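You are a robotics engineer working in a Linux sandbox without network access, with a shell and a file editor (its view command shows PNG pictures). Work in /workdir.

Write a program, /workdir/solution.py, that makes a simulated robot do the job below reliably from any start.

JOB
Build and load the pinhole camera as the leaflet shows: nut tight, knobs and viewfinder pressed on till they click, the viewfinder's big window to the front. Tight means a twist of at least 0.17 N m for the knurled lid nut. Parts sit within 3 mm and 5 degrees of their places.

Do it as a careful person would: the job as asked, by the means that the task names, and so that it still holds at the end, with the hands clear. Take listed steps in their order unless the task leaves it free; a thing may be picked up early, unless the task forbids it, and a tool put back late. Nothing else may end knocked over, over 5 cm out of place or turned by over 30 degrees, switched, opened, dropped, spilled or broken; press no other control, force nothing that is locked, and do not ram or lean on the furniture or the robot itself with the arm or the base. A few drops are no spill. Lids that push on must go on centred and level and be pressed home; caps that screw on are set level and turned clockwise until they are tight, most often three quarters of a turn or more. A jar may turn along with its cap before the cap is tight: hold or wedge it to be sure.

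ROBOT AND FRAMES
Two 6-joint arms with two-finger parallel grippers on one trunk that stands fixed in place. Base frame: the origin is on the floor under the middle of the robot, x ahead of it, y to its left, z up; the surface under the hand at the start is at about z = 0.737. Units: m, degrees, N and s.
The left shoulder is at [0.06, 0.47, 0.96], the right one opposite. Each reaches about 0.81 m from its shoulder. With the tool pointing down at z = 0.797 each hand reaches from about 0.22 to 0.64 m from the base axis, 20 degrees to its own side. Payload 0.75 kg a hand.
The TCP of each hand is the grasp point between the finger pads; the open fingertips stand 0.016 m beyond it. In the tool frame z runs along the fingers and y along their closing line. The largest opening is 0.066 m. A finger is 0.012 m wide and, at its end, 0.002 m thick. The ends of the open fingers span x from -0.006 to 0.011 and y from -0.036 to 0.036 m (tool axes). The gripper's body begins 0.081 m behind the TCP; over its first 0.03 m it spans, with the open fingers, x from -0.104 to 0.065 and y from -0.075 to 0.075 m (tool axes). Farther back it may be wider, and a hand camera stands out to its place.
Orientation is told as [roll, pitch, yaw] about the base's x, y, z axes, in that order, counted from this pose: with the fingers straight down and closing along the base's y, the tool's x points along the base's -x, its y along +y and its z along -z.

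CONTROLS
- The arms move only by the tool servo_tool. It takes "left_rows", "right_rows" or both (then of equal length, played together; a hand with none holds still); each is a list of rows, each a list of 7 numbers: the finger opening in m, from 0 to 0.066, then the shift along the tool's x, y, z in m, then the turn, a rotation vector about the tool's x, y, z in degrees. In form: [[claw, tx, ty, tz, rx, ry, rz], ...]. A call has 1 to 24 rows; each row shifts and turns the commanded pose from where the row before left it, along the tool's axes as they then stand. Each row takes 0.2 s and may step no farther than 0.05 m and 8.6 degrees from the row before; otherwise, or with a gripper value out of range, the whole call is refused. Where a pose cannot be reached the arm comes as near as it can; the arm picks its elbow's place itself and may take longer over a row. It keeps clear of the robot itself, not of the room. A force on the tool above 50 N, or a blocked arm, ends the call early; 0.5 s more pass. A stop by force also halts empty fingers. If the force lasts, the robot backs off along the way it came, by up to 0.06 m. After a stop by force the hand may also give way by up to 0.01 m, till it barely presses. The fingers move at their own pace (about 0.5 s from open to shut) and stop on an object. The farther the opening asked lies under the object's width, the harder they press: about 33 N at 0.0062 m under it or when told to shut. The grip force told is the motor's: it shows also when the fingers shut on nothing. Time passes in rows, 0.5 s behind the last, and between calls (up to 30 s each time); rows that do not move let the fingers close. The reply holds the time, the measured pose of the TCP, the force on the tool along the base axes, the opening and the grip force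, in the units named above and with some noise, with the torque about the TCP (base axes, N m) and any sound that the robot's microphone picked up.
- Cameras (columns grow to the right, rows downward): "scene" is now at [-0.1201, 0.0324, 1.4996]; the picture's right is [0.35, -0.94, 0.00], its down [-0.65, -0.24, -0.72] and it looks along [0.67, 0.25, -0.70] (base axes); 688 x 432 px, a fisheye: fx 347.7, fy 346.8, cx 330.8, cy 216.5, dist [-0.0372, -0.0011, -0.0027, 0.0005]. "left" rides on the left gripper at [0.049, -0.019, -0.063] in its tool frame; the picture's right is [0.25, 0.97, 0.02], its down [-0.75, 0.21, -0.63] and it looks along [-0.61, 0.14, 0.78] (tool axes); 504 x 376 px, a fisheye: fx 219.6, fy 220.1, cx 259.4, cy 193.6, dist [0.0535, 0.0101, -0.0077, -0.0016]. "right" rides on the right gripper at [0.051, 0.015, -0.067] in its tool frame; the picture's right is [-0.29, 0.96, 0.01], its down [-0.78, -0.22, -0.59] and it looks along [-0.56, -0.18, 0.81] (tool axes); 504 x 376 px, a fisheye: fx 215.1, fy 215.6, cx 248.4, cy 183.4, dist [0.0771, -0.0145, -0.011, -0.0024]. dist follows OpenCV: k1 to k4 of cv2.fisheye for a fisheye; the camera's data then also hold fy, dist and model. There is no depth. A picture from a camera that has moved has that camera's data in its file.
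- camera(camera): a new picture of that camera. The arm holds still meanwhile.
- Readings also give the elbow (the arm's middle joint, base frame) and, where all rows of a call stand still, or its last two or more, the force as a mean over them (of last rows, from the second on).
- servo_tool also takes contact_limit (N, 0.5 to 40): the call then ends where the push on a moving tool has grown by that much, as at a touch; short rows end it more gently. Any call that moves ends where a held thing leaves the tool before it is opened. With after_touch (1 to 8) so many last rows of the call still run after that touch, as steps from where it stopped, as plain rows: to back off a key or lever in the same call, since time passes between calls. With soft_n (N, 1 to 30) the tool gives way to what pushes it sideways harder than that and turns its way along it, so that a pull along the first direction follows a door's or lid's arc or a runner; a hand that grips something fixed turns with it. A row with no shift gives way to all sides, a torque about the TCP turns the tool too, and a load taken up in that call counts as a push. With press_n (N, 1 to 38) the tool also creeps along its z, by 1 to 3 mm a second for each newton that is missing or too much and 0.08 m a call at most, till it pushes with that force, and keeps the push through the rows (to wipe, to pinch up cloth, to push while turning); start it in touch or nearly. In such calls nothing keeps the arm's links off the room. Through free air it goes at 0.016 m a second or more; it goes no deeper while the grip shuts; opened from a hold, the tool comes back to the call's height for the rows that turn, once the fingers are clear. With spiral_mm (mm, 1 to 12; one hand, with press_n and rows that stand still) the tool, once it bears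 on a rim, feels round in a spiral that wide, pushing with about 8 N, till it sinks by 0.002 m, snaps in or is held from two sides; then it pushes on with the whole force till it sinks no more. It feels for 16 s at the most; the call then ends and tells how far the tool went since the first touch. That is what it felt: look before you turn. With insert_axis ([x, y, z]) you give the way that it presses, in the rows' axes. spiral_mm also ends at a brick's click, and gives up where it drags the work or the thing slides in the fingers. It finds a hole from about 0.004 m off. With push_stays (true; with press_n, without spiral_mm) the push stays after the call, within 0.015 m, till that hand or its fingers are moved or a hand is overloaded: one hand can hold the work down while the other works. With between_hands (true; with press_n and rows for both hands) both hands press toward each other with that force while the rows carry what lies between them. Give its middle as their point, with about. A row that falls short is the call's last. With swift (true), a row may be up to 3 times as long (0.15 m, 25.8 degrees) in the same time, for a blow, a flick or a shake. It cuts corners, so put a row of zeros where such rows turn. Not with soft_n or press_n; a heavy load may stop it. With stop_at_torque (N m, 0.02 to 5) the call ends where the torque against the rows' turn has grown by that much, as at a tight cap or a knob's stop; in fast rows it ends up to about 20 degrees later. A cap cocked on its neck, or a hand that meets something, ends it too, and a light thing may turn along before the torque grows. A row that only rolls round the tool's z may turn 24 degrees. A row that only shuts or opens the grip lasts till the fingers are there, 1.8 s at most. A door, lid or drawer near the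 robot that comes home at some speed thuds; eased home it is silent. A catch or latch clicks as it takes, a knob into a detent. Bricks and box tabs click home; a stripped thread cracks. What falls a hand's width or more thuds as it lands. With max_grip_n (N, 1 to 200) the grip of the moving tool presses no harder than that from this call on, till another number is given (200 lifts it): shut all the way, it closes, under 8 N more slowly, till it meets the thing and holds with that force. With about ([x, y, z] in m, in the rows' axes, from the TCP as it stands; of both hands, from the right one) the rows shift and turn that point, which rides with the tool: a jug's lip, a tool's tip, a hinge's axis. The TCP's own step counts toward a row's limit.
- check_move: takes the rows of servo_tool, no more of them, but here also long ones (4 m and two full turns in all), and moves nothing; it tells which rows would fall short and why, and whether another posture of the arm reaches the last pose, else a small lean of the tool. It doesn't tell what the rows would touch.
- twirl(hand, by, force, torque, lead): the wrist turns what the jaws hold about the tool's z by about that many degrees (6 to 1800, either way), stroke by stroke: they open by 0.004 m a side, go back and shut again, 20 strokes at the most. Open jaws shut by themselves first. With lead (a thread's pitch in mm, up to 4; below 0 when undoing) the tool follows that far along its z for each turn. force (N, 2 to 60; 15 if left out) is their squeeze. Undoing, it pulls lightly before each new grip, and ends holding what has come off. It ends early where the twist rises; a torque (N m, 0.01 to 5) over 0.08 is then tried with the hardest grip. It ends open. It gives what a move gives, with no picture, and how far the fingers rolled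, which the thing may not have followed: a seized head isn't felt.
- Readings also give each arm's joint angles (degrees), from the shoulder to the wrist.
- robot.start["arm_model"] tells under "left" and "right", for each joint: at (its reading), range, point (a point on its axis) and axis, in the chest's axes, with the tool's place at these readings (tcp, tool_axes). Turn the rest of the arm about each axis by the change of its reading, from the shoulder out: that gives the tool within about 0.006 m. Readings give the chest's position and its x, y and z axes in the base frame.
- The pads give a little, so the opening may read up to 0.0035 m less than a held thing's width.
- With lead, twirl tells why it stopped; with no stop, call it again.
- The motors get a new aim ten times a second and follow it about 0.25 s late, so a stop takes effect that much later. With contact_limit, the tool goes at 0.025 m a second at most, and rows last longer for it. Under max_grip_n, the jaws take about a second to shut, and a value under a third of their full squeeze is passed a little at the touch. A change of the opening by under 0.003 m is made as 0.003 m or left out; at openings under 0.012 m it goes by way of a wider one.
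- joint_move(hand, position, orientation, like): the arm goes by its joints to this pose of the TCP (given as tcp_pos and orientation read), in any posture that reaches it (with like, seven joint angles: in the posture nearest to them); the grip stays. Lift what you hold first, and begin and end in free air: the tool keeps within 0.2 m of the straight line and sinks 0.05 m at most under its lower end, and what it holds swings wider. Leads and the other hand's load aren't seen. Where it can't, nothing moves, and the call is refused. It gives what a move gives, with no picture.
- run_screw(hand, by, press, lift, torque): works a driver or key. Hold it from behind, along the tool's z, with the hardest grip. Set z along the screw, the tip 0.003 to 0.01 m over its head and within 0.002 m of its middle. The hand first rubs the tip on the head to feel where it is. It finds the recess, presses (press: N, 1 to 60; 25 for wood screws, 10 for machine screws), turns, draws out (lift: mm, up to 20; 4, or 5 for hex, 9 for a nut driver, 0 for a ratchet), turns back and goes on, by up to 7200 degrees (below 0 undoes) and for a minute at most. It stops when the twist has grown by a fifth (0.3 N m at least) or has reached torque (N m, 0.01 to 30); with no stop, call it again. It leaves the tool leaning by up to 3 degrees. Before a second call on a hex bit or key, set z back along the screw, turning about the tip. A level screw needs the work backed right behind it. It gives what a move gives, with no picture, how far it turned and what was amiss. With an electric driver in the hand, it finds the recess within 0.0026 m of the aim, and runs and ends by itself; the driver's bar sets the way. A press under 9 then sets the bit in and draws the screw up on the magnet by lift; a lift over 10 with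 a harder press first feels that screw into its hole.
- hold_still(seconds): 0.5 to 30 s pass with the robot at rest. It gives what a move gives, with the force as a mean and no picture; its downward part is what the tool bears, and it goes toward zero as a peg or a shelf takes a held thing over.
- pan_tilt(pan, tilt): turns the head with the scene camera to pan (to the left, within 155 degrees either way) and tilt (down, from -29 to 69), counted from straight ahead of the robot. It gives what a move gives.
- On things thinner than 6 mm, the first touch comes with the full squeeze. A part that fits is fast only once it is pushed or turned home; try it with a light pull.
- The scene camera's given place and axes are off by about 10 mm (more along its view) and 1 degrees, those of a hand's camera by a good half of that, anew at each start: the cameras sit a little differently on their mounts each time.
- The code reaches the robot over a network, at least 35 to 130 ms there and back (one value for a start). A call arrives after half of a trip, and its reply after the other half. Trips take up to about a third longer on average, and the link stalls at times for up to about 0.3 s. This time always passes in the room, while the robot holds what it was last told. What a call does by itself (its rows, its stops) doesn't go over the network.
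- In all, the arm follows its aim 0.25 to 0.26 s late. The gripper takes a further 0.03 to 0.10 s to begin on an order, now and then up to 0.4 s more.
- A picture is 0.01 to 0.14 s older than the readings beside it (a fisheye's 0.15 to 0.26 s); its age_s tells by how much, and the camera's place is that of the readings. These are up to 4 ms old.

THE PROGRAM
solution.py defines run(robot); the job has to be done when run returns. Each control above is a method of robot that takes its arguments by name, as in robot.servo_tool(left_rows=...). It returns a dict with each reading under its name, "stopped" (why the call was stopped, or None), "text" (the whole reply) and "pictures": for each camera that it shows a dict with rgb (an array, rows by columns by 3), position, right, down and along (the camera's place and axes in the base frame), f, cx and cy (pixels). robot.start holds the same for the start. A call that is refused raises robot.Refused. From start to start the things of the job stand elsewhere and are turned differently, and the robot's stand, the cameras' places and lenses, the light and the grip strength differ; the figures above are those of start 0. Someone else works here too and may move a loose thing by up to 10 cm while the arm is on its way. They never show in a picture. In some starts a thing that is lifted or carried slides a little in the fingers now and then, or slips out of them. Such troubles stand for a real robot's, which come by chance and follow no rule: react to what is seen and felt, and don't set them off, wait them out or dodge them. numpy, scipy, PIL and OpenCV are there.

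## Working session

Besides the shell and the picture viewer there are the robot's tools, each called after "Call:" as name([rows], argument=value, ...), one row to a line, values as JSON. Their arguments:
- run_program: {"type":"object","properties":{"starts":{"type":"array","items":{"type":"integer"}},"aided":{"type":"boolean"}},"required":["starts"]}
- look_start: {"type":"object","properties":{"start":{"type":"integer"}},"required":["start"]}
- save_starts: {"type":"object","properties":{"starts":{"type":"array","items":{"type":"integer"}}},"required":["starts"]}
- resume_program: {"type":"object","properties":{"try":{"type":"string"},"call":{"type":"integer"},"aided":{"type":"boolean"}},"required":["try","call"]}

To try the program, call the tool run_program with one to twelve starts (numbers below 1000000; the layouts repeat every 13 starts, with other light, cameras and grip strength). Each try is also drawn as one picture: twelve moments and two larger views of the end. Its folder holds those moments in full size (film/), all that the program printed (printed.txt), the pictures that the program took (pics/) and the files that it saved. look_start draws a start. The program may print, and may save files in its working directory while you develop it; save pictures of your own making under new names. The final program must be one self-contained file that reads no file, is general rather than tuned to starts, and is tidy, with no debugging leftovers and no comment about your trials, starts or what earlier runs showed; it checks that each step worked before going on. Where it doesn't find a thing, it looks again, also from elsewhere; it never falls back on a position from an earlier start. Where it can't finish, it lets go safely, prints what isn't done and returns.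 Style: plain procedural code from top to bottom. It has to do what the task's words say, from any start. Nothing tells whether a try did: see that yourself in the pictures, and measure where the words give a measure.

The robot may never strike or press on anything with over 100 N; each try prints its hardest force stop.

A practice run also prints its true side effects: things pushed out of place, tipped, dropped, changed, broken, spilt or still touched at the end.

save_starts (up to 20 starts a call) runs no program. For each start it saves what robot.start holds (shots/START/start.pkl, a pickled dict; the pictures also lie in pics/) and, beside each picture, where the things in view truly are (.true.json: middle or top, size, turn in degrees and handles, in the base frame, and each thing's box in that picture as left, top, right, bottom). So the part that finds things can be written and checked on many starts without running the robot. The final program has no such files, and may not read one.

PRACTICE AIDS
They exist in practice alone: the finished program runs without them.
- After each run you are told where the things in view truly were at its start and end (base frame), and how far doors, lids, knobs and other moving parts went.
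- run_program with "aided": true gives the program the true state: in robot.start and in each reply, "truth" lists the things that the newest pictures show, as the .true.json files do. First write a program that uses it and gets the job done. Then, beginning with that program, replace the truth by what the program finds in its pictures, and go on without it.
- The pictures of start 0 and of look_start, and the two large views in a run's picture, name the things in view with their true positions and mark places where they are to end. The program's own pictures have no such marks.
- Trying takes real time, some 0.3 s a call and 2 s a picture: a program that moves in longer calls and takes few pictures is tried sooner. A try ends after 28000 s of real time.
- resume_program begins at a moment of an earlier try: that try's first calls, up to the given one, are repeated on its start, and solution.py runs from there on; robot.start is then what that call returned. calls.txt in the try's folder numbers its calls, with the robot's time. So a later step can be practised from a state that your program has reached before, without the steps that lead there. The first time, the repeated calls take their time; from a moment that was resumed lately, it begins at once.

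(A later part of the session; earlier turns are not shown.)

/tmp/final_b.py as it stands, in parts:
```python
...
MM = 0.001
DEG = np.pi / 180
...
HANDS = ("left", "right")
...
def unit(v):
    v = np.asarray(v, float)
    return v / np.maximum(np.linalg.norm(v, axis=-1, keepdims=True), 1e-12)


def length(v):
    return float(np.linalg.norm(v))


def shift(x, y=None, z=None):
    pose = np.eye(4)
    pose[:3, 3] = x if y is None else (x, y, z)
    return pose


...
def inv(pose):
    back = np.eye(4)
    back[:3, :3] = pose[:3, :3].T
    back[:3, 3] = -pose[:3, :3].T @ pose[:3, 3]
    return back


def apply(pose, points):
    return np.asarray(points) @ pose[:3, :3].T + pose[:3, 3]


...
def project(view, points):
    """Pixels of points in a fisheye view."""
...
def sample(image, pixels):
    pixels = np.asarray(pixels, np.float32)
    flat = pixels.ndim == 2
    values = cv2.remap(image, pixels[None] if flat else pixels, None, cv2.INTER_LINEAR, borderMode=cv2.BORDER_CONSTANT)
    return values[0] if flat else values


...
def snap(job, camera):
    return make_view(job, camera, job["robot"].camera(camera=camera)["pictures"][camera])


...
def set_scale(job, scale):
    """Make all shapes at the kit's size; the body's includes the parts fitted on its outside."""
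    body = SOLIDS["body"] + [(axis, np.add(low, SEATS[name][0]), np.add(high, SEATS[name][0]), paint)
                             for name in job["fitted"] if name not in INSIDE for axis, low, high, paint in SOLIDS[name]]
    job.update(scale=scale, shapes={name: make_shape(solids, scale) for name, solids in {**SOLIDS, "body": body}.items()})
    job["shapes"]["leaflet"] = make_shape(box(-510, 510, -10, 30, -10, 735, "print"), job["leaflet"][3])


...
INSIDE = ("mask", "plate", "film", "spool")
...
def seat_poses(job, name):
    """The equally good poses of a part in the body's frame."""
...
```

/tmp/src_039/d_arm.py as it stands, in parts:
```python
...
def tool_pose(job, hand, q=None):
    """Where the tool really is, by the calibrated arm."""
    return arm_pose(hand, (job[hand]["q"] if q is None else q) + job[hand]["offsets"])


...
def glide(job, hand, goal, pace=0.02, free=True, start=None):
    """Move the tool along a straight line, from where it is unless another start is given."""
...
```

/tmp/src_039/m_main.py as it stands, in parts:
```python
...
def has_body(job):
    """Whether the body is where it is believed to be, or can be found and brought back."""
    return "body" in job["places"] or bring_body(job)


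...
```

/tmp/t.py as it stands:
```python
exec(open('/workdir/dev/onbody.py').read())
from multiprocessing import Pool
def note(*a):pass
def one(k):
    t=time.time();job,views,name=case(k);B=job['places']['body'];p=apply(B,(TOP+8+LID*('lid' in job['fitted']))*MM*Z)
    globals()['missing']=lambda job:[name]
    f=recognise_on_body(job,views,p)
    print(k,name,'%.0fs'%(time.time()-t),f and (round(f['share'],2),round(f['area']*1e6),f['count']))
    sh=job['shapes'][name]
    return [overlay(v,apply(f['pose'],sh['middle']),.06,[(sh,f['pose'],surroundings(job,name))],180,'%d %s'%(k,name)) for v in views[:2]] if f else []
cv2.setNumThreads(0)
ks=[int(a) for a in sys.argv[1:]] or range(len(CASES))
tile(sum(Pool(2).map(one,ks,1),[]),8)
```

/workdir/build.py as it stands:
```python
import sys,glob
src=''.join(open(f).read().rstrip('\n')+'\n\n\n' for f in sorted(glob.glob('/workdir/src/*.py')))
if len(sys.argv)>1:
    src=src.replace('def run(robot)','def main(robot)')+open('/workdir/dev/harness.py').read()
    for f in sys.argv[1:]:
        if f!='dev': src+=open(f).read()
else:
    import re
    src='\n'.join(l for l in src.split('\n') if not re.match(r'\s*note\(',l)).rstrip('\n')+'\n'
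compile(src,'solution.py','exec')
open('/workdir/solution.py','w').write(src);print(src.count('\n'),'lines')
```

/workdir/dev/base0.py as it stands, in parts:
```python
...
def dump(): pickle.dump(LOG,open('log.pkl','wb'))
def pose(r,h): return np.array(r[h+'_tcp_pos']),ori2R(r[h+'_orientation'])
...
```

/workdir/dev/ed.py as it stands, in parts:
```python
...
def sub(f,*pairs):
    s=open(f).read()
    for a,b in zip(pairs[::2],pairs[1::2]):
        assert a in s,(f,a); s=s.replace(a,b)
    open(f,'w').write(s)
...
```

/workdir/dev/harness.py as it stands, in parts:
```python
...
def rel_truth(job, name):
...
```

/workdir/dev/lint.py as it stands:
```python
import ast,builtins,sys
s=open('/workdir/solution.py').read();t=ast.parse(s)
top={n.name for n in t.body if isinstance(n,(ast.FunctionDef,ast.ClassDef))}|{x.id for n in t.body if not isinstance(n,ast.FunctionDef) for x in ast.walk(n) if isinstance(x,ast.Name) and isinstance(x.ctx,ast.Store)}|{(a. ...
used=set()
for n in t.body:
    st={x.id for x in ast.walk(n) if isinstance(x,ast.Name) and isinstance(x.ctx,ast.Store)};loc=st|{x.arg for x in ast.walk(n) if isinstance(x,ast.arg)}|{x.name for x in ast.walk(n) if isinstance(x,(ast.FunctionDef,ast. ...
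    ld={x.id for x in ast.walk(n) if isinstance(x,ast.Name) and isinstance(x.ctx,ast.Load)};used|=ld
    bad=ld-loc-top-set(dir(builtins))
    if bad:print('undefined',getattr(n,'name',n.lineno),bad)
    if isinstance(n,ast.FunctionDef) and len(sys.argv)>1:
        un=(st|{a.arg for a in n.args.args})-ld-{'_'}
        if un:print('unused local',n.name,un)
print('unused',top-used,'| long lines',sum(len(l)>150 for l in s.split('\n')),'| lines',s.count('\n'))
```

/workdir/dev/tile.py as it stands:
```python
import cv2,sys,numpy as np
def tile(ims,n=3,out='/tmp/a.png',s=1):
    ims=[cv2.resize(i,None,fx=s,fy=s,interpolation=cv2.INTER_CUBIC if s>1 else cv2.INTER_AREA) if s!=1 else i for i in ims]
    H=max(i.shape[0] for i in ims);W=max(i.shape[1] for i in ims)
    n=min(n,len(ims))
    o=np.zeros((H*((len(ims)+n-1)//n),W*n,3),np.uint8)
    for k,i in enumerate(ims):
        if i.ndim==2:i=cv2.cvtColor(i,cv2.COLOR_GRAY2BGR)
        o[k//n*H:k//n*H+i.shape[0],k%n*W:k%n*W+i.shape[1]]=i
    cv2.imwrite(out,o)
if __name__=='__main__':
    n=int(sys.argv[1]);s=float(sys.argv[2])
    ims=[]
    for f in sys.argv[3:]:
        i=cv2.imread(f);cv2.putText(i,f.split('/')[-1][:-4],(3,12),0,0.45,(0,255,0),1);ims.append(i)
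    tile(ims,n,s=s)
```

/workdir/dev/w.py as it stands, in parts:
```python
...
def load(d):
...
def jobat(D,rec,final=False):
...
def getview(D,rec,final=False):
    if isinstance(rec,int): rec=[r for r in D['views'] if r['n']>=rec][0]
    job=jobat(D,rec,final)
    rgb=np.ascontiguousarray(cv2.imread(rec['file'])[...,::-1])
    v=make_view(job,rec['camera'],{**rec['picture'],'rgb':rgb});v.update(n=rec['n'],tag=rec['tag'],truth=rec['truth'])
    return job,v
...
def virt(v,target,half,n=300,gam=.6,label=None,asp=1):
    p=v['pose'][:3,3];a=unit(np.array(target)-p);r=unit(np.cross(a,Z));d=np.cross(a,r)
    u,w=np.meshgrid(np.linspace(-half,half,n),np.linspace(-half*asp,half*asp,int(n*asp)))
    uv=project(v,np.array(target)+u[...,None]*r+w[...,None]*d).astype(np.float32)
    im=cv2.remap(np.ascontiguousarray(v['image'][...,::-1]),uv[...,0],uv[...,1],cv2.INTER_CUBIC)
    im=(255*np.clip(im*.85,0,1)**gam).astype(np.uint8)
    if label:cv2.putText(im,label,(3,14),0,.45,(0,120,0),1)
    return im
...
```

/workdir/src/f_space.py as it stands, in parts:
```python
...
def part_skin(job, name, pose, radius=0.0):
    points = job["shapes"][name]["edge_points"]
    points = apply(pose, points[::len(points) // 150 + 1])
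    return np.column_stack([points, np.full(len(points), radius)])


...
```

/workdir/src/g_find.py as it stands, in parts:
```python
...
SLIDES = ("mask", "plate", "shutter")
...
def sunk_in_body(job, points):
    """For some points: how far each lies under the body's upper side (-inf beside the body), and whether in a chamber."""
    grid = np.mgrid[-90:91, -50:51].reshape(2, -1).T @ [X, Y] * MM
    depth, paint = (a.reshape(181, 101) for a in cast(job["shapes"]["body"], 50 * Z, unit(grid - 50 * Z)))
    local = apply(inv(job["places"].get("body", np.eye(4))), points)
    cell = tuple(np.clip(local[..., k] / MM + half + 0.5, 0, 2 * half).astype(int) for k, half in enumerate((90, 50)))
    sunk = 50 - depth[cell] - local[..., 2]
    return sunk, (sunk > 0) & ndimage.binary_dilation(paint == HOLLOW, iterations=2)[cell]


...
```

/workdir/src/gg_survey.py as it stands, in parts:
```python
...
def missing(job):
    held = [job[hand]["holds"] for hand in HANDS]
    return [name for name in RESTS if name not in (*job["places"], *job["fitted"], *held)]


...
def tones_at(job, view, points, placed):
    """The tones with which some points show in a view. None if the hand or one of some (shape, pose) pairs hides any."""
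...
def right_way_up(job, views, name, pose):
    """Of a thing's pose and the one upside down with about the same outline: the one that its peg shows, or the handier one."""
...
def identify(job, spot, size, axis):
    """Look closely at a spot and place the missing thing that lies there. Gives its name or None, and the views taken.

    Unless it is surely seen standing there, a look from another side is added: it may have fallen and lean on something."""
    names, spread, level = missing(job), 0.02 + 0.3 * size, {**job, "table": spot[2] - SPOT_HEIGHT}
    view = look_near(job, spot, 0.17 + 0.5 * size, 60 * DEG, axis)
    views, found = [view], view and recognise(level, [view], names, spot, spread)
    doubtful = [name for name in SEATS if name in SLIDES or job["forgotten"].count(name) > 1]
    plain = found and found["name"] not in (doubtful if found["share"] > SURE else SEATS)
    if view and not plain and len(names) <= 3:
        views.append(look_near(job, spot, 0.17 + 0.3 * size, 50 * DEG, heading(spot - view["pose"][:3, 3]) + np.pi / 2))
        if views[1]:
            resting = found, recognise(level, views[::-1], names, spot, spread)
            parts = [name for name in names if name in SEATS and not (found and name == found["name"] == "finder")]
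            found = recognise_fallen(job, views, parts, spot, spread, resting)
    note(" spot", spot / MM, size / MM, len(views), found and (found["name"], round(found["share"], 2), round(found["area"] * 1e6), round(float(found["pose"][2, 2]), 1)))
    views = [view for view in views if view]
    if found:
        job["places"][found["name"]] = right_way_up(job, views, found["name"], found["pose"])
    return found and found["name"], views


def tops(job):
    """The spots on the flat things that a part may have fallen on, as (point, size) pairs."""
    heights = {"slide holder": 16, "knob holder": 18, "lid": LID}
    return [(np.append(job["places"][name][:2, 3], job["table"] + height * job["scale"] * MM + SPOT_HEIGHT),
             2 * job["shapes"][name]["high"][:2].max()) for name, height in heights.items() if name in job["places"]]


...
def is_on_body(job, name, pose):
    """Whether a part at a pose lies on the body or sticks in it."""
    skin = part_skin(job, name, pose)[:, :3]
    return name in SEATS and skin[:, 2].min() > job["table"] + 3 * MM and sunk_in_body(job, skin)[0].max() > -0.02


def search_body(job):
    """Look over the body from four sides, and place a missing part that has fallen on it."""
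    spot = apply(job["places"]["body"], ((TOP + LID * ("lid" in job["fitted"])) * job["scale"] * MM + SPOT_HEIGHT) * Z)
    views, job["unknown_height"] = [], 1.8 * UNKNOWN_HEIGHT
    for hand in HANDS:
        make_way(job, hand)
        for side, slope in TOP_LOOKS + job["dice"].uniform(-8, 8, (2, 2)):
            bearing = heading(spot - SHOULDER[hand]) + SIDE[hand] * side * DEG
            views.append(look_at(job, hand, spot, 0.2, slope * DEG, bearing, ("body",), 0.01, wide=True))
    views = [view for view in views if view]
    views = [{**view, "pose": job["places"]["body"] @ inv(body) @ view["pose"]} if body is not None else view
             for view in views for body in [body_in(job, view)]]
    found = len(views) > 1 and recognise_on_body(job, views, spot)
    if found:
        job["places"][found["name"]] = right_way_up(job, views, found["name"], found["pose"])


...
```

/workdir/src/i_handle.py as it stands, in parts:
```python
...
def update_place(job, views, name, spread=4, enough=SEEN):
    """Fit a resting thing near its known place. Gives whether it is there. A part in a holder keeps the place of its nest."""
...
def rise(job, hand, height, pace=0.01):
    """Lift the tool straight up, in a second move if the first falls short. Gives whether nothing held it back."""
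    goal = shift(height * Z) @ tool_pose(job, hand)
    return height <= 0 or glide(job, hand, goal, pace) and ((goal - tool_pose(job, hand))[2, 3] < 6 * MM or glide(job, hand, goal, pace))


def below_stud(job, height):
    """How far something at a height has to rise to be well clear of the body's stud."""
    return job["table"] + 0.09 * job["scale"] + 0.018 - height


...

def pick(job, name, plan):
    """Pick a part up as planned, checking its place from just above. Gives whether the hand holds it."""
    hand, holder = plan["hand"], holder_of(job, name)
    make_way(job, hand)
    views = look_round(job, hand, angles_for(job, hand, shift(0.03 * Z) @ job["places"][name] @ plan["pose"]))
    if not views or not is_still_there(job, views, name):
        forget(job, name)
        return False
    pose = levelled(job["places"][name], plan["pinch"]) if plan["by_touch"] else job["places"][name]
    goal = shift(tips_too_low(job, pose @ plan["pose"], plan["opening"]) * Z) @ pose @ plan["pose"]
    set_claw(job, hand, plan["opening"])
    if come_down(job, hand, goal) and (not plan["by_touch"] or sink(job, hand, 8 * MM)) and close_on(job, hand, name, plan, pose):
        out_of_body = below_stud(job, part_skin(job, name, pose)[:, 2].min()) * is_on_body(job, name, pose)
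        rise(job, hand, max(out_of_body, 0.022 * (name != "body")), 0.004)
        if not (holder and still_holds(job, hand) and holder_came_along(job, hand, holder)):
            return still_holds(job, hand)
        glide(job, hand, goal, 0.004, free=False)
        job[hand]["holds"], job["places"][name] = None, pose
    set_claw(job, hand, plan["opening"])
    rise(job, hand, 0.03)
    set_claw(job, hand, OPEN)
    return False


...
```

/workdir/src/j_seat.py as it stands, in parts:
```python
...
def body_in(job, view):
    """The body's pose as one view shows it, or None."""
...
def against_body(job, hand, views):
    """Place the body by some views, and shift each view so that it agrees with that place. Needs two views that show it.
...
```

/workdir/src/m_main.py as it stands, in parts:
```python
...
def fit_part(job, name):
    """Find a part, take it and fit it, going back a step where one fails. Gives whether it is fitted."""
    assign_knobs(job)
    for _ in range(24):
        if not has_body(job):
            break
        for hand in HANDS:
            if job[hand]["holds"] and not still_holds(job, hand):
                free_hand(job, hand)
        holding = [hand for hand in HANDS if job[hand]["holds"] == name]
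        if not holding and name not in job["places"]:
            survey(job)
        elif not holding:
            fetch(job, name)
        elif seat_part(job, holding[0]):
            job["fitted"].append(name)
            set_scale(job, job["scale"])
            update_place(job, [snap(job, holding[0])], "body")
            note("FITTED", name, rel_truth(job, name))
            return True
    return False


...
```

```bash
cd /workdir && grep -n "^SEATS" -A14 src/*.py | cut -c1-200; grep -n "def seat_poses" -A10 src/*.py | cut -c1-200; cat dev/w.py; cat > /tmp/u.py <<'EOF'
exec(open('/workdir/dev/w.py').read())
import glob
out=[]
for d in sorted(glob.glob('/workdir/runs/044_start*')):
    run='044_'+d.split('start')[-1]
    if not os.path.isdir(d): continue
    try: D=load(run)
    except Exception as e: print(run,e); continue
    rs=[r for r in D['views'] if r['tag']=='top']
    groups=[]
    for r in rs:
        if groups and r['n']-groups[-1][-1]['n']<25 and len(groups[-1])<4: groups[-1].append(r)
        else: groups.append([r])
    for g in groups:
        job=jobat(None,g[0]);job.setdefault('forgotten',[])
        views=against_body(job,None,[getview(D,r)[1] for r in g])
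        out.append((run,g[0]['n'],g[0],views))
        print(run,g[0]['n'],len(views),job['fitted'])
pickle.dump(out,open('/tmp/tops.pkl','wb'))
EOF
python3 /tmp/u.py
```

```text
src/h_grasp.py:21:SEATS = {       # in the leaflet's order: place on the body (mm), heights over it at which the part enters (mm), equal ways round
src/h_grasp.py-22-    "mask": ((0, 9.5, 6), [66], 2), "plate": ((0, -21.5, 6), [66], 2), "shutter": ((0, -30.55, 20), [52, 42], 1),
src/h_grasp.py-23-    "film": ((-56.1, 6, 6), [66], 24), "spool": ((56.1, 6, 6), [66], 24), "lid": ((0, 0, TOP), [19, 5.7], 1),
src/h_grasp.py-24-    "nut": ((0, -2.5, TOP + LID), [11], 24), "knob": ((-56.05, 5.9, TOP + LID - 15), [15], 24),
src/h_grasp.py-25-    "second knob": ((56.05, 5.9, TOP + LID - 15), [15], 24), "finder": ((-29, 0, TOP + LID), [6], 1),
src/h_grasp.py-26-}
src/h_grasp.py-27-INSIDE = ("mask", "plate", "film", "spool")
src/h_grasp.py-28-DROPPED_IN = (*INSIDE, "shutter")               # these slide the last of their way by their own weight
src/h_grasp.py-29-PRESSED_ON = ("knob", "second knob", "finder")
src/h_grasp.py-30-MOST_LEAN = 52 * DEG
src/h_grasp.py-31-
src/h_grasp.py-32-
src/h_grasp.py-33-def lean_of(pose):
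src/h_grasp.py-34-    return angle_between(pose[:3, 2], -Z)
src/h_grasp.py-35-
src/h_grasp.py:113:def seat_poses(job, name):
src/h_grasp.py-114-    """The equally good poses of a part in the body's frame."""
src/h_grasp.py-115-    place, _, ways = SEATS[name]
src/h_grasp.py-116-    poses = [shift(np.array(place) * job["scale"] * MM) @ turn(Z * 2 * np.pi * k / ways) for k in range(ways)]
src/h_grasp.py-117-    if name == "nut":
src/h_grasp.py-118-        poses += [pose @ shift(2 * job["shapes"][name]["middle"]) @ turn(X * np.pi) for pose in poses]
src/h_grasp.py-119-    return poses
src/h_grasp.py-120-
src/h_grasp.py-121-
src/h_grasp.py-122-def best_seating(job, hand, name, grasp, slack=0.0):
src/h_grasp.py-123-    """The cheapest way to bring a part so held to its seat: cost, seat pose in the body's frame, height of release.
import sys,glob,pickle,time,json,os;sys.path.insert(0,'/workdir/dev')
for f in sorted(glob.glob('/workdir/src/*.py')): exec(compile(open(f).read(),f,'exec'))
_mv=make_view
exec(open('/workdir/dev/harness.py').read())
make_view=_mv
def note(*a): print(' '.join(('%.3g' % x if isinstance(x, float) else str(x)) for x in a))
from tile import tile
_s=open('/workdir/dev/v.py').read()
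exec(_s[_s.index('def draw'):_s.index('def tpose')]+_s[_s.index('def refine'):]);F6=np.diag([.02]*3+[.1]*3)
def load(d):
    if not os.path.isdir(d): d=sorted(glob.glob('/workdir/runs/'+d.replace('_','_start')))[-1]
    D=pickle.load(open(d+'/dev.pkl','rb'));D['dir']=d
    for c in('left','right','scene'):
        fs=sorted(glob.glob(d+'/pics/*_%s.png'%c),key=lambda f:int(os.path.basename(f).split('_')[0]))
        js=[json.load(open(f[:-3]+'json')) if os.path.exists(f[:-3]+'json') else None for f in fs];k=0
        for r in D['views']:
            if r['camera']==c:
                m=[i for i,j in enumerate(js) if j and all(j.get(x)==(list(r['picture'][x]) if x!='age_s' else r['picture'].get(x)) for x in('position','along','age_s'))]
                r['file']=fs[m[-1]] if m else fs[min(k+(r['n']>0),len(fs)-1)];k+=r['n']>0
    return D
def jobat(D,rec,final=False):
    job=copy.deepcopy(rec['job'])
    if final:
        last=D['views'][-1]['job']
        for h in HANDS:
            for k in('offsets','mount','fingers_seen'):job[h][k]=last[h][k]
        for k in('table','scale'):job[k]=last[k]
    job.setdefault('leaflet',(.8,0,0,.42));job.setdefault('dice',np.random.default_rng(0));job.setdefault('fitted',[]);job['sounds']='';job.setdefault('last_seen',{});job.setdefault('either_way',set())
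    set_scale(job,job['scale']);return job
def getview(D,rec,final=False):
    if isinstance(rec,int): rec=[r for r in D['views'] if r['n']>=rec][0]
    job=jobat(D,rec,final)
    rgb=np.ascontiguousarray(cv2.imread(rec['file'])[...,::-1])
    v=make_view(job,rec['camera'],{**rec['picture'],'rgb':rgb});v.update(n=rec['n'],tag=rec['tag'],truth=rec['truth'])
    return job,v
def pic(v,gam=.6,label=None,flip=True):
    im=(255*(v['rgb'][...,::-1]/255.)**gam).astype(np.uint8)
    if flip and v['camera']!='scene':im=im[::-1,::-1]
    im=im.copy();cv2.putText(im,label or '%s %s'%(v['n'],v['tag']),(3,14),0,.5,(0,255,0),1);return im
def virt(v,target,half,n=300,gam=.6,label=None,asp=1):
    p=v['pose'][:3,3];a=unit(np.array(target)-p);r=unit(np.cross(a,Z));d=np.cross(a,r)
    u,w=np.meshgrid(np.linspace(-half,half,n),np.linspace(-half*asp,half*asp,int(n*asp)))
    uv=project(v,np.array(target)+u[...,None]*r+w[...,None]*d).astype(np.float32)
    im=cv2.remap(np.ascontiguousarray(v['image'][...,::-1]),uv[...,0],uv[...,1],cv2.INTER_CUBIC)
    im=(255*np.clip(im*.85,0,1)**gam).astype(np.uint8)
    if label:cv2.putText(im,label,(3,14),0,.45,(0,120,0),1)
    return im
if os.path.exists('/tmp/a.png'):os.remove('/tmp/a.png')
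RUNS=['012_1']+['013_%d'%k for k in(0,2,3,4,5,6,7,8,9,10,11,12)];RUNS[0],RUNS[1]=RUNS[1],RUNS[0]
def truthat(D,n,name):
    best=None
    for k,_,_,r in D['calls']:
        for t in r.get('truth') or []:
            if NAMES.get(t['name'])==name and (best is None or abs(k-n)<best[0]):best=(abs(k-n),t)
def offset(D):
    job=jobat(D,D['views'][-1]);return apply(job['places']['body'],np.array([0,-4,45.5])*MM*job['scale'])-D['truth']['body']['centre']
def stateat(D,n):
    job=jobat(D,[v for v in D['views'] if v['n']<=n][-1])
    r=[c for c in D['calls'] if c[0]<=n and 'left_joint angles' in c[3]][-1][3]; take_reading(job,r); return job
def series(D,name,a,b):
    job=jobat(D,D['views'][-1]);last=None
    for k,_,_,r in D['calls']:
        ts={NAMES.get(t['name']):t for t in r.get('truth') or []}
        if a<=k<=b and name.replace('second ','') in ts and 'body' in ts:
            DEV['truth']=ts;DEV['last_truth']=r['truth'];s=rel_truth(job,name)[9:]
            if s!=last:print(k,s,end='; ')
            last=s
    print()
def sight_views(D,n):
    recs=[r for r in D['views'] if r['n']<=n][-3:]
    job=jobat(D,recs[-1]);hand=[h for h in HANDS if job[h]['holds']][0]
    recs=[r for r in recs if np.abs(r['job'][hand]['q']-job[hand]['q']).max()<.15*DEG and r['n']>n-14]
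    return job,hand,[getview(D,r)[1] for r in recs]
def overlay(v,target,half,placed,n=400,label=None):
    im=virt(v,target,half,n,label=label)
    p=v['pose'][:3,3];a=unit(np.array(target)-p);r=unit(np.cross(a,Z));d=np.cross(a,r)
    for (shape,pose,others),col in zip(placed,((0,255,0),(0,0,255),(255,0,0))):
        for w in apply(pose,outline(v,shape,pose,others)[0]):
            w=p+(w-p)*((target-p)@a)/((w-p)@a)-target
            cv2.circle(im,(int((w@r/half+1)*n/2),int((w@d/half+1)*n/2)),1,col,-1)
    return im
044_0 287 4 []
044_0 397 4 []
044_0 519 4 []
044_1 369 4 []
044_1 451 4 []
044_1 534 4 []
044_1 622 4 []
044_2 298 4 []
044_2 378 4 []
044_2 455 4 []
044_2 533 4 []
044_4 489 4 []
044_5 238 4 []
044_5 337 4 []
044_5 413 4 []
044_5 490 4 []
044_5 564 4 []
044_7 282 4 []
044_7 379 4 []
044_7 476 4 []
044_7 571 4 []
044_7 644 4 []
044_7 719 4 []
044_7 790 4 []
044_8 316 4 []
044_8 384 4 []
044_8 456 4 []
044_8 526 4 []
044_9 262 4 []
044_9 341 4 []
044_9 417 4 []
044_9 495 4 []
```

```bash
cd /workdir && cat > /tmp/u2.py <<'EOF'
exec(open('/workdir/dev/w.py').read())
ims=[]
for run in ('043_1','043_2','043_3','043_9'):
    D=load(run)
    for want in (False,True):
        c=[]
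        for r in D['views']:
            j=r['job']
            if r['camera']!='scene' and 'body' in j['places'] and ('plate' in j.get('fitted',[]))==want and 'lid' not in j.get('fitted',[]) and r['n']>100:
                B=j['places']['body'];p=apply(B,np.array([0,-21,65])*MM);e=np.array(r['picture']['position']);l=unit(apply(inv(B),e)-np.array([0,-21,65])*MM)
                if unit(p-e)@r['picture']['along']>.7 and length(p-e)<.26 and l[2]>.45: c.append((-l[1],r['n'],r))
        k=0
        for _,_,r in sorted(c,key=lambda x:x[:2]):
            job,v=getview(D,r);B=job['places']['body'];p=apply(B,np.array([0,-21,65])*MM*job['scale'])
            if tones_at(job,v,p[None],[]) is None: continue
            ims.append(virt(v,p,.03,170,.5,'%s %d %d'%(run,r['n'],want)));k+=1
            if k==4:break
tile(ims,8)
EOF
python3 /tmp/u2.py
```

```text
(no output)
```

View /tmp/a.png

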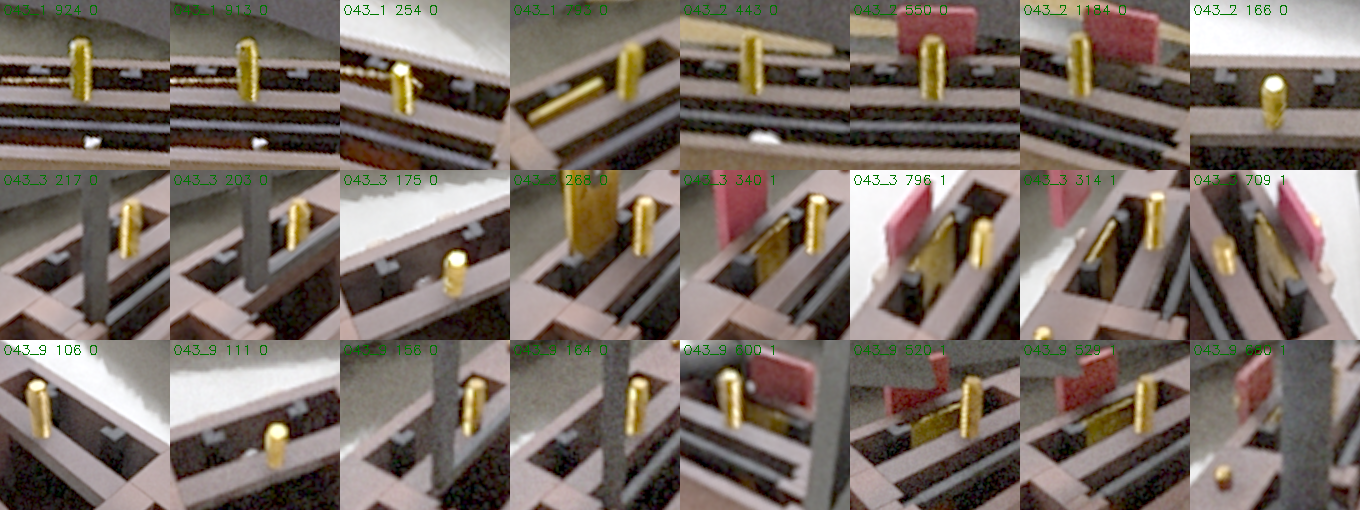

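```bash
cd /workdir && ls runs | cut -d_ -f1 | uniq -c | tail -12; cat > /tmp/u3.py <<'EOF'
exec(open('/workdir/dev/w.py').read())
from multiprocessing import Pool
def note(*a):pass
def one(d):
    out=[]
    try: D=load(d)
    except Exception as e: return out
    for state in (0,1,2):
        c=[]
        for r in D['views']:
            j=r['job']
            if r['camera']!='scene' and 'body' in j['places'] and min(2,len(j.get('fitted',[])))==state and 'lid' not in j.get('fitted',[]) and r['n']>80 and not any(j[h]['holds'] in ('mask','plate','lid') for h in HANDS):
                B=j['places']['body'];p=apply(B,np.array([0,0,72])*MM);e=np.array(r['picture']['position']);l=unit(apply(inv(B),e)-np.array([0,0,72])*MM)
                if unit(p-e)@r['picture']['along']>.7 and .13<length(p-e)<.28 and l[2]>.55: c.append(r)
        for r in c[-8:]:
            job,v=getview(D,r);job.setdefault('forgotten',[]);b=body_in(job,v)
            if b is None: continue
            job['places']['body']=b
            res={}
            for name,pts in (('mask',[(x,9.5,70) for x in np.linspace(-27,27,19)]),('plate',[(x,-21,z) for z in (69.5,67) for x in np.linspace(-10,10,11)])):
                P=apply(b,np.array(pts)*MM*job['scale']);t=tones_at(job,v,P,[])
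                res[name]=None if t is None else sample(v['image'],project(v,P))
            out.append((d[-11:],state,r['n'],unit(apply(inv(b),v['pose'][:3,3])-.072*Z),res))
    return out
cv2.setNumThreads(0)
ds=[d for d in sorted(glob.glob('/workdir/runs/03[1-8]_start*')) if os.path.exists(d+'/dev.pkl')][-24:]
pickle.dump(sum(Pool(2).map(one,ds,1),[]),open('/tmp/seat.pkl','wb'))
EOF
time OMP_NUM_THREADS=1 python3 /tmp/u3.py; cat > /tmp/u4.py <<'EOF'
import pickle,numpy as np,collections
R=pickle.load(open('/tmp/seat.pkl','rb'))
T=collections.defaultdict(list)
for d,s,n,l,res in R:
    if res['mask'] is not None: T[d,'mask',s>=1].append(np.percentile(res['mask']@(-1,0,2),25))
    if res['plate'] is not None: T[d,'plate',s>=2].append(np.percentile((res['plate']@(0,1,-1.3)).reshape(2,-1).max(0),25))
for name in('mask','plate'):
  for s in(False,True):
    print(name,s,' '.join('%d/%d'%(100*np.median(v),100*max(v)) for k,v in T.items() if k[1:]==(name,s)))
EOF
python3 /tmp/u4.py
```

```text
      8 033
      8 034
      8 035
      8 036
      8 037
      6 038
      8 039
      1 040
      1 041
      1 042
      8 043
      8 044
mask False -3/24 -2/0 -2/-2 0/17 -2/-1 -6/-4 0/25 -1/-1 -3/-1 -1/27 -2/19 -2/27 -1/24 -1/0 0/16 -1/0 -2/0 -1/20 -3/-1 -1/30 -5/15
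mask True 23/33 16/23 22/25 19/19 18/28 -9/-5 23/44 22/33 21/29 26/31 31/37 17/24 17/33 -2/1 15/17 23/28 27/38 20/36 16/27 24/39 16/25
plate False 0/1 0/0 0/11 0/2 0/1 0/10 5/10 0/5 0/8 0/5 0/8 0/1 0/4 0/9 0/20 0/0 0/13 1/8 0/8 1/3 0/3 0/8
plate True 10/17 11/24 9/12 2/2 10/14 6/8 2/15 6/10 6/9 9/30 2/12 4/17 8/21 7/12 9/10 8/13 5/6 7/7 4/19 5/8 9/15
real	0m23.433s
user	0m41.928s
sys	0m1.010s
```

```bash
cd /workdir && cat > /tmp/u3.py <<'EOF'
exec(open('/workdir/dev/w.py').read())
from multiprocessing import Pool
def note(*a):pass
def one(d):
    out=[]
    try: D=load(d)
    except Exception as e: return out
    for state in range(6):
        c=[]
        for r in D['views']:
            j=r['job']
            if r['camera']!='scene' and 'body' in j['places'] and len(j.get('fitted',[]))==state and r['n']>80 and not any(j[h]['holds'] for h in HANDS):
                B=j['places']['body'];p=apply(B,np.array([0,0,72])*MM);e=np.array(r['picture']['position']);l=unit(apply(inv(B),e)-np.array([0,0,72])*MM)
                if unit(p-e)@r['picture']['along']>.6 and .13<length(p-e)<.3 and l[2]>.55: c.append(r)
        for r in c[-8:]:
            job,v=getview(D,r);job.setdefault('forgotten',[]);b=body_in(job,v)
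            if b is None: continue
            job['places']['body']=b
            for name in INSIDE:
                if name not in job['fitted'] and name not in job['places']: continue
                a=np.linspace(0,2*np.pi,24)
                P=apply(b@seat_poses(job,name)[0],np.column_stack([.72*np.cos(a),.72*np.sin(a),0*a+.99])*job['shapes'][name]['high'])
                if tones_at(job,v,P,[]) is not None: out.append((d[-11:],name,name in job['fitted'],r['n'],sample(v['image'],project(v,P))))
    return out
cv2.setNumThreads(0)
ds=[d for d in sorted(glob.glob('/workdir/runs/03[0-8]_start*')) if os.path.exists(d+'/dev.pkl')][-36:]
pickle.dump(sum(Pool(2).map(one,ds,1),[]),open('/tmp/seat.pkl','wb'))
EOF
time OMP_NUM_THREADS=1 python3 /tmp/u3.py; cat > /tmp/u4.py <<'EOF'
import pickle,numpy as np,collections
R=pickle.load(open('/tmp/seat.pkl','rb'))
for name in('mask','plate','film','spool'):
  for s in(False,True):
    v=[(np.percentile(c@((0,25,-32) if name=='plate' else (-10,0,20)),30),d,n) for d,k,f,n,c in R if (k,f)==(name,s)]
    print(name,s,len(v),np.percentile([x[0] for x in v],[0,5,10,25,50,75,90,95,99,100]).round(1),[x[1:] for x in sorted(v)[-3:]] if not s else '')
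EOF
python3 /tmp/u4.py
```

```text
mask False 174 [-1.6 -0.9 -0.8 -0.4 -0.2 -0.1  0.   0.1  0.3  0.4] [('035_start25', 171), ('033_start86', 121), ('033_start71', 173)]
mask True 229 [-0.2  1.1  1.4  1.6  1.9  2.2  2.5  2.6  3.1  3.4] 
plate False 277 [-2.2 -1.  -0.7 -0.3  0.   0.2  0.4  0.5  1.3  3.1] [('035_start27', 560), ('034_start93', 1129), ('034_start93', 1138)]
plate True 263 [-2.1  0.4  0.6  1.1  1.7  2.3  2.9  3.5  4.6  4.9] 
film False 346 [-1.4 -0.9 -0.7 -0.5 -0.4 -0.2 -0.2 -0.1 -0.1  3.5] [('033_start86', 138), ('034_start96', 944), ('034_start96', 910)]
film True 89 [0.7 1.  1.3 1.9 2.3 2.6 2.8 3.  3.7 4.2] 
spool False 410 [-1.5 -0.9 -0.8 -0.6 -0.4 -0.3 -0.2 -0.1 -0.1  0. ] [('035_start26', 125), ('033_start86', 136), ('033_start86', 123)]
spool True 66 [0.2 1.  1.2 1.6 2.  2.2 2.8 2.9 3.2 3.3] 
real	0m37.480s
user	1m10.727s
sys	0m1.054s
```

```bash
cd /workdir && cat > /tmp/e.py <<'EOF'
exec(open('dev/ed.py').read())
sub('src/g_find.py','''    return sunk, (sunk > 0) & ndimage.binary_dilation(paint == HOLLOW, iterations=2)[cell]
''','''    chambers = ndimage.binary_closing(paint == HOLLOW, np.ones((1, 13)))     # they run on under the stud's bridge
    return sunk, (sunk > 0) & ndimage.binary_dilation(chambers, iterations=2)[cell]
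''')
sub('src/gg_survey.py','''def search_body(job):
    """Look over the body from four sides, and place a missing part that has fallen on it."""
''','''def shows_in_seat(job, view, name):
    """Whether the top of an inner part shows in its seat: brass or grey, against the brown wood and the dark chamber."""
    round_top = np.array([(0.72 * np.cos(angle), 0.72 * np.sin(angle), 0.99) for angle in np.arange(0, 360, 15) * DEG])
    top = apply(job["places"]["body"] @ seat_poses(job, name)[0], round_top * job["shapes"][name]["high"])
    tint = sample(view["image"], project(view, top)) @ ((0, 2.5, -3.2) if name == "plate" else (-1, 0, 2))
    return tones_at(job, view, top, []) is not None and np.percentile(tint, 30) > 0.08


def count_as_fitted(job, name):
    """Take a part as a piece of the body from now on."""
    job["fitted"].append(name)
    set_scale(job, job["scale"])


def search_body(job):
    """Look over the body from four sides for a missing part that has fallen on it, or into its own seat."""
''','''        job["places"][found["name"]] = right_way_up(job, views, found["name"], found["pose"])


def remoteness''','''        job["places"][found["name"]] = right_way_up(job, views, found["name"], found["pose"])
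    for name in set(INSIDE) & set(missing(job)):
        if sum(shows_in_seat(job, view, name) for view in views) > 1:
            count_as_fitted(job, name)


def remoteness''')
sub('src/m_main.py','''            job["fitted"].append(name)
            set_scale(job, job["scale"])
            update_place(job, [snap(job, holding[0])], "body")
            note("FITTED", name, rel_truth(job, name))
            return True
    return False
''','''            count_as_fitted(job, name)
            update_place(job, [snap(job, holding[0])], "body")
    note("FITTED" * (name in job["fitted"]), name, rel_truth(job, name))
    return name in job["fitted"]
''','''        if not has_body(job):
            break
        for hand in HANDS:
            if job[hand]["holds"] and not still''','''        if name in job["fitted"] or not has_body(job):
            break
        for hand in HANDS:
            if job[hand]["holds"] and not still''')
sub('src/i_handle.py','''def pick(job, name, plan):''','''def lift_off(job, hand, name, pose):
    """Lift a part that was taken at a pose. One that sticks in the body is drawn out along its own slope."""
    if is_on_body(job, name, pose):
        skin = part_skin(job, name, pose)[:, :3]
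        sunk, chambered = sunk_in_body(job, skin)
        depth, slope = np.max(sunk[chambered], initial=MM), Z - pose[:3, 1] * pose[2, 1] * (name in SLIDES)
        glide(job, hand, shift(slope * depth / max(slope[2], 0.3)) @ tool_pose(job, hand), 0.004)
        rise(job, hand, below_stud(job, skin[:, 2].min() + depth), 0.004)
    elif name != "body":
        rise(job, hand, 0.022, 0.004)


def pick(job, name, plan):''','''        out_of_body = below_stud(job, part_skin(job, name, pose)[:, 2].min()) * is_on_body(job, name, pose)
        rise(job, hand, max(out_of_body, 0.022 * (name != "body")), 0.004)
''','''        lift_off(job, hand, name, pose)
''')
EOF
python3 /tmp/e.py; grep -n "def glide" -A22 src/d_arm.py; grep -n "def still_holds" -A22 src/i_handle.py; grep -n "def free_hand" -A22 src/*.py | cut -d- -f3- ; cat dev/inject.py; OMP_NUM_THREADS=1 OPENBLAS_NUM_THREADS=1 python3 /tmp/t.py 20 21 32 33 24 25 22 30 34 35 17 18
```

```text
196:def glide(job, hand, goal, pace=0.02, free=True, start=None):
197-    """Move the tool along a straight line, from where it is unless another start is given."""
198-    start = tool_pose(job, hand) if start is None else start
199-    step = gap(start, goal)
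200-    count = int(max(length(step[:3]) / 0.02, length(step[3:]) / (7 * DEG))) + 2
201-    path = [angles_for(job, hand, moved(start, step * k / count), 5 * DEG) for k in range(1, count + 1)]
202-    path = [q for q in path if q is not None]
203-    return bool(path) and drive(job, hand, path, pace, free=free)
204-
205-
206-def landing(job, hand, goal, point):
207-    """For a point of the tool: its height over its goal, its miss if the shoulder alone lowered it, and its motion per joint."""
208-    miss = gap(tool_pose(job, hand) @ shift(point), goal @ shift(point))
209-    slopes = arm_jacobian(hand, job[hand]["q"] + job[hand]["offsets"], point)
210-    return -miss[2], miss - slopes[:, 1] * miss[2] / slopes[2, 1], slopes
211-
212-
213-def wrist_step(slopes, miss):
214-    """The step of the wrist's joints and the shoulder that makes up a miss in place and heading."""
215-    step = np.zeros(6)
216-    step[[1, 3, 4, 5]] = np.linalg.lstsq(slopes[np.ix_([0, 1, 2, 5], [1, 3, 4, 5])], miss[[0, 1, 2, 5]], rcond=0.01)[0]
217-    return step
218-
88:def still_holds(job, hand):
89-    arm = job[hand]
90-    return bool(arm["holds"]) and arm["width"] > max(0.2 * MM, min(0.5 * arm["grip_width"], arm["grip_width"] - 3 * MM))
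91-
92-
93-def rise(job, hand, height, pace=0.01):
94-    """Lift the tool straight up, in a second move if the first falls short. Gives whether nothing held it back."""
95-    goal = shift(height * Z) @ tool_pose(job, hand)
96-    return height <= 0 or glide(job, hand, goal, pace) and ((goal - tool_pose(job, hand))[2, 3] < 6 * MM or glide(job, hand, goal, pace))
97-
98-
99-def below_stud(job, height):
100-    """How far something at a height has to rise to be well clear of the body's stud."""
101-    return job["table"] + 0.09 * job["scale"] + 0.018 - height
102-
103-
104-def look_round(job, hand, posture, spins=(80, 50), count=1):
105-    """Go to a posture, taking some pictures with the hand turned aside and one there. None at all if the arm doesn't get there."""
106-    views = []
107-    for spin in () if posture is None else np.outer(spins, (1, -1) if posture[5] < 0 else (-1, 1)).ravel():
108-        turned = posture + np.eye(6)[5] * spin * DEG
109-        if len(views) < count and abs(turned[5]) < HIGHEST[5] and arm_clearance(job, hand, turned) > 8 * MM and travel(job, hand, turned):
110-            views.append(snap(job, hand))
src/i_handle.py:254:def free_hand(job, hand):
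    """Empty a hand: put aside what it holds, or open it if that has slipped out."""
    if job[hand]["holds"] and not put_aside(job, hand, hand) and not still_holds(job, hand):
        note("LOST", job[hand]["holds"])
        print(f"The {hand} hand has lost the {job[hand]['holds']}.")
        job["last_seen"][job[hand]["holds"]], job[hand]["holds"] = tool_pose(job, hand)[:3, 3], None
        rise(job, hand, 0.02)
        set_claw(job, hand, OPEN)


def lay_down(job, hand):
    """As a last resort, lower what a hand holds straight down till it rests on something, and let it go."""
    if job[hand]["holds"]:
        for _ in range(40):
            if not glide(job, hand, shift(-0.012 * Z) @ tool_pose(job, hand), 0.004):
                break
        relax(job, hand)
        let_go(job, hand)


def move_part(job, name, plan, toward):
    """Pick a part up and stand it within easy reach of one arm, off the work spot. Gives whether that worked."""
    note("move", name, plan["hand"], float(plan["cost"]), lean_of(job["places"][name] @ plan["pose"]) / DEG, toward)

INJECT = [n for n in RESTS if RNG.random() < {'body': .8, 'lid': 1, 'mask': 1, 'shutter': .6, 'nut': .6}.get(n, .3)]
20 mask 8s (0.88, 453, 1013)
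33 mask 8s (0.87, 416, 1080)
25 mask 5s (0.81, 414, 1051)
30 mask 5s None
34 mask 5s (0.87, 354, 1150)
17 plate 5s None
21 mask 7s (0.9, 522, 1060)
32 mask 8s (0.82, 424, 1085)
24 mask 6s (0.77, 365, 994)
22 mask 5s None
35 mask 7s (0.74, 289, 1011)
18 film 4s None
```

View /tmp/a.png

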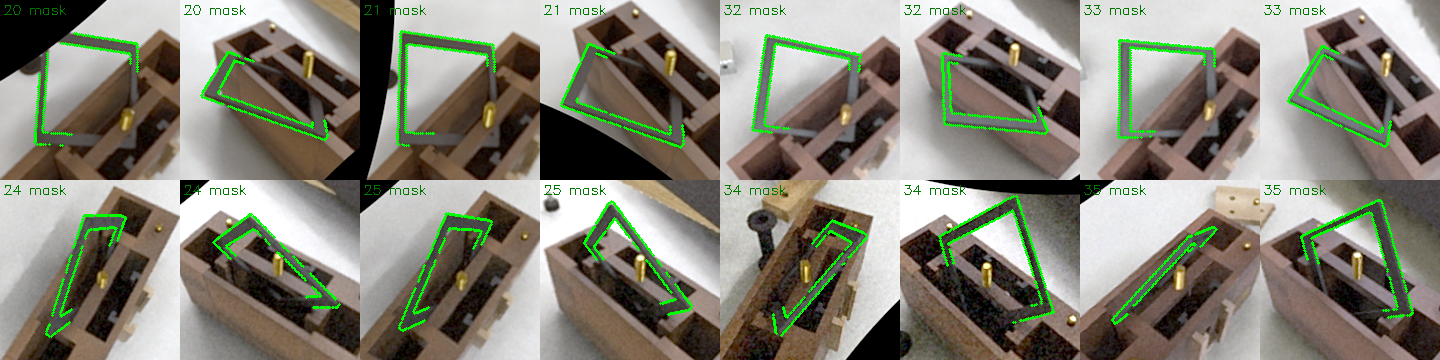

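```bash
cd /workdir && python3 build.py && python3 dev/lint.py; python3 build.py dev/inject2.py
```

```text
2807 lines
unused {'run'} | long lines 0 | lines 2807
2994 lines
```

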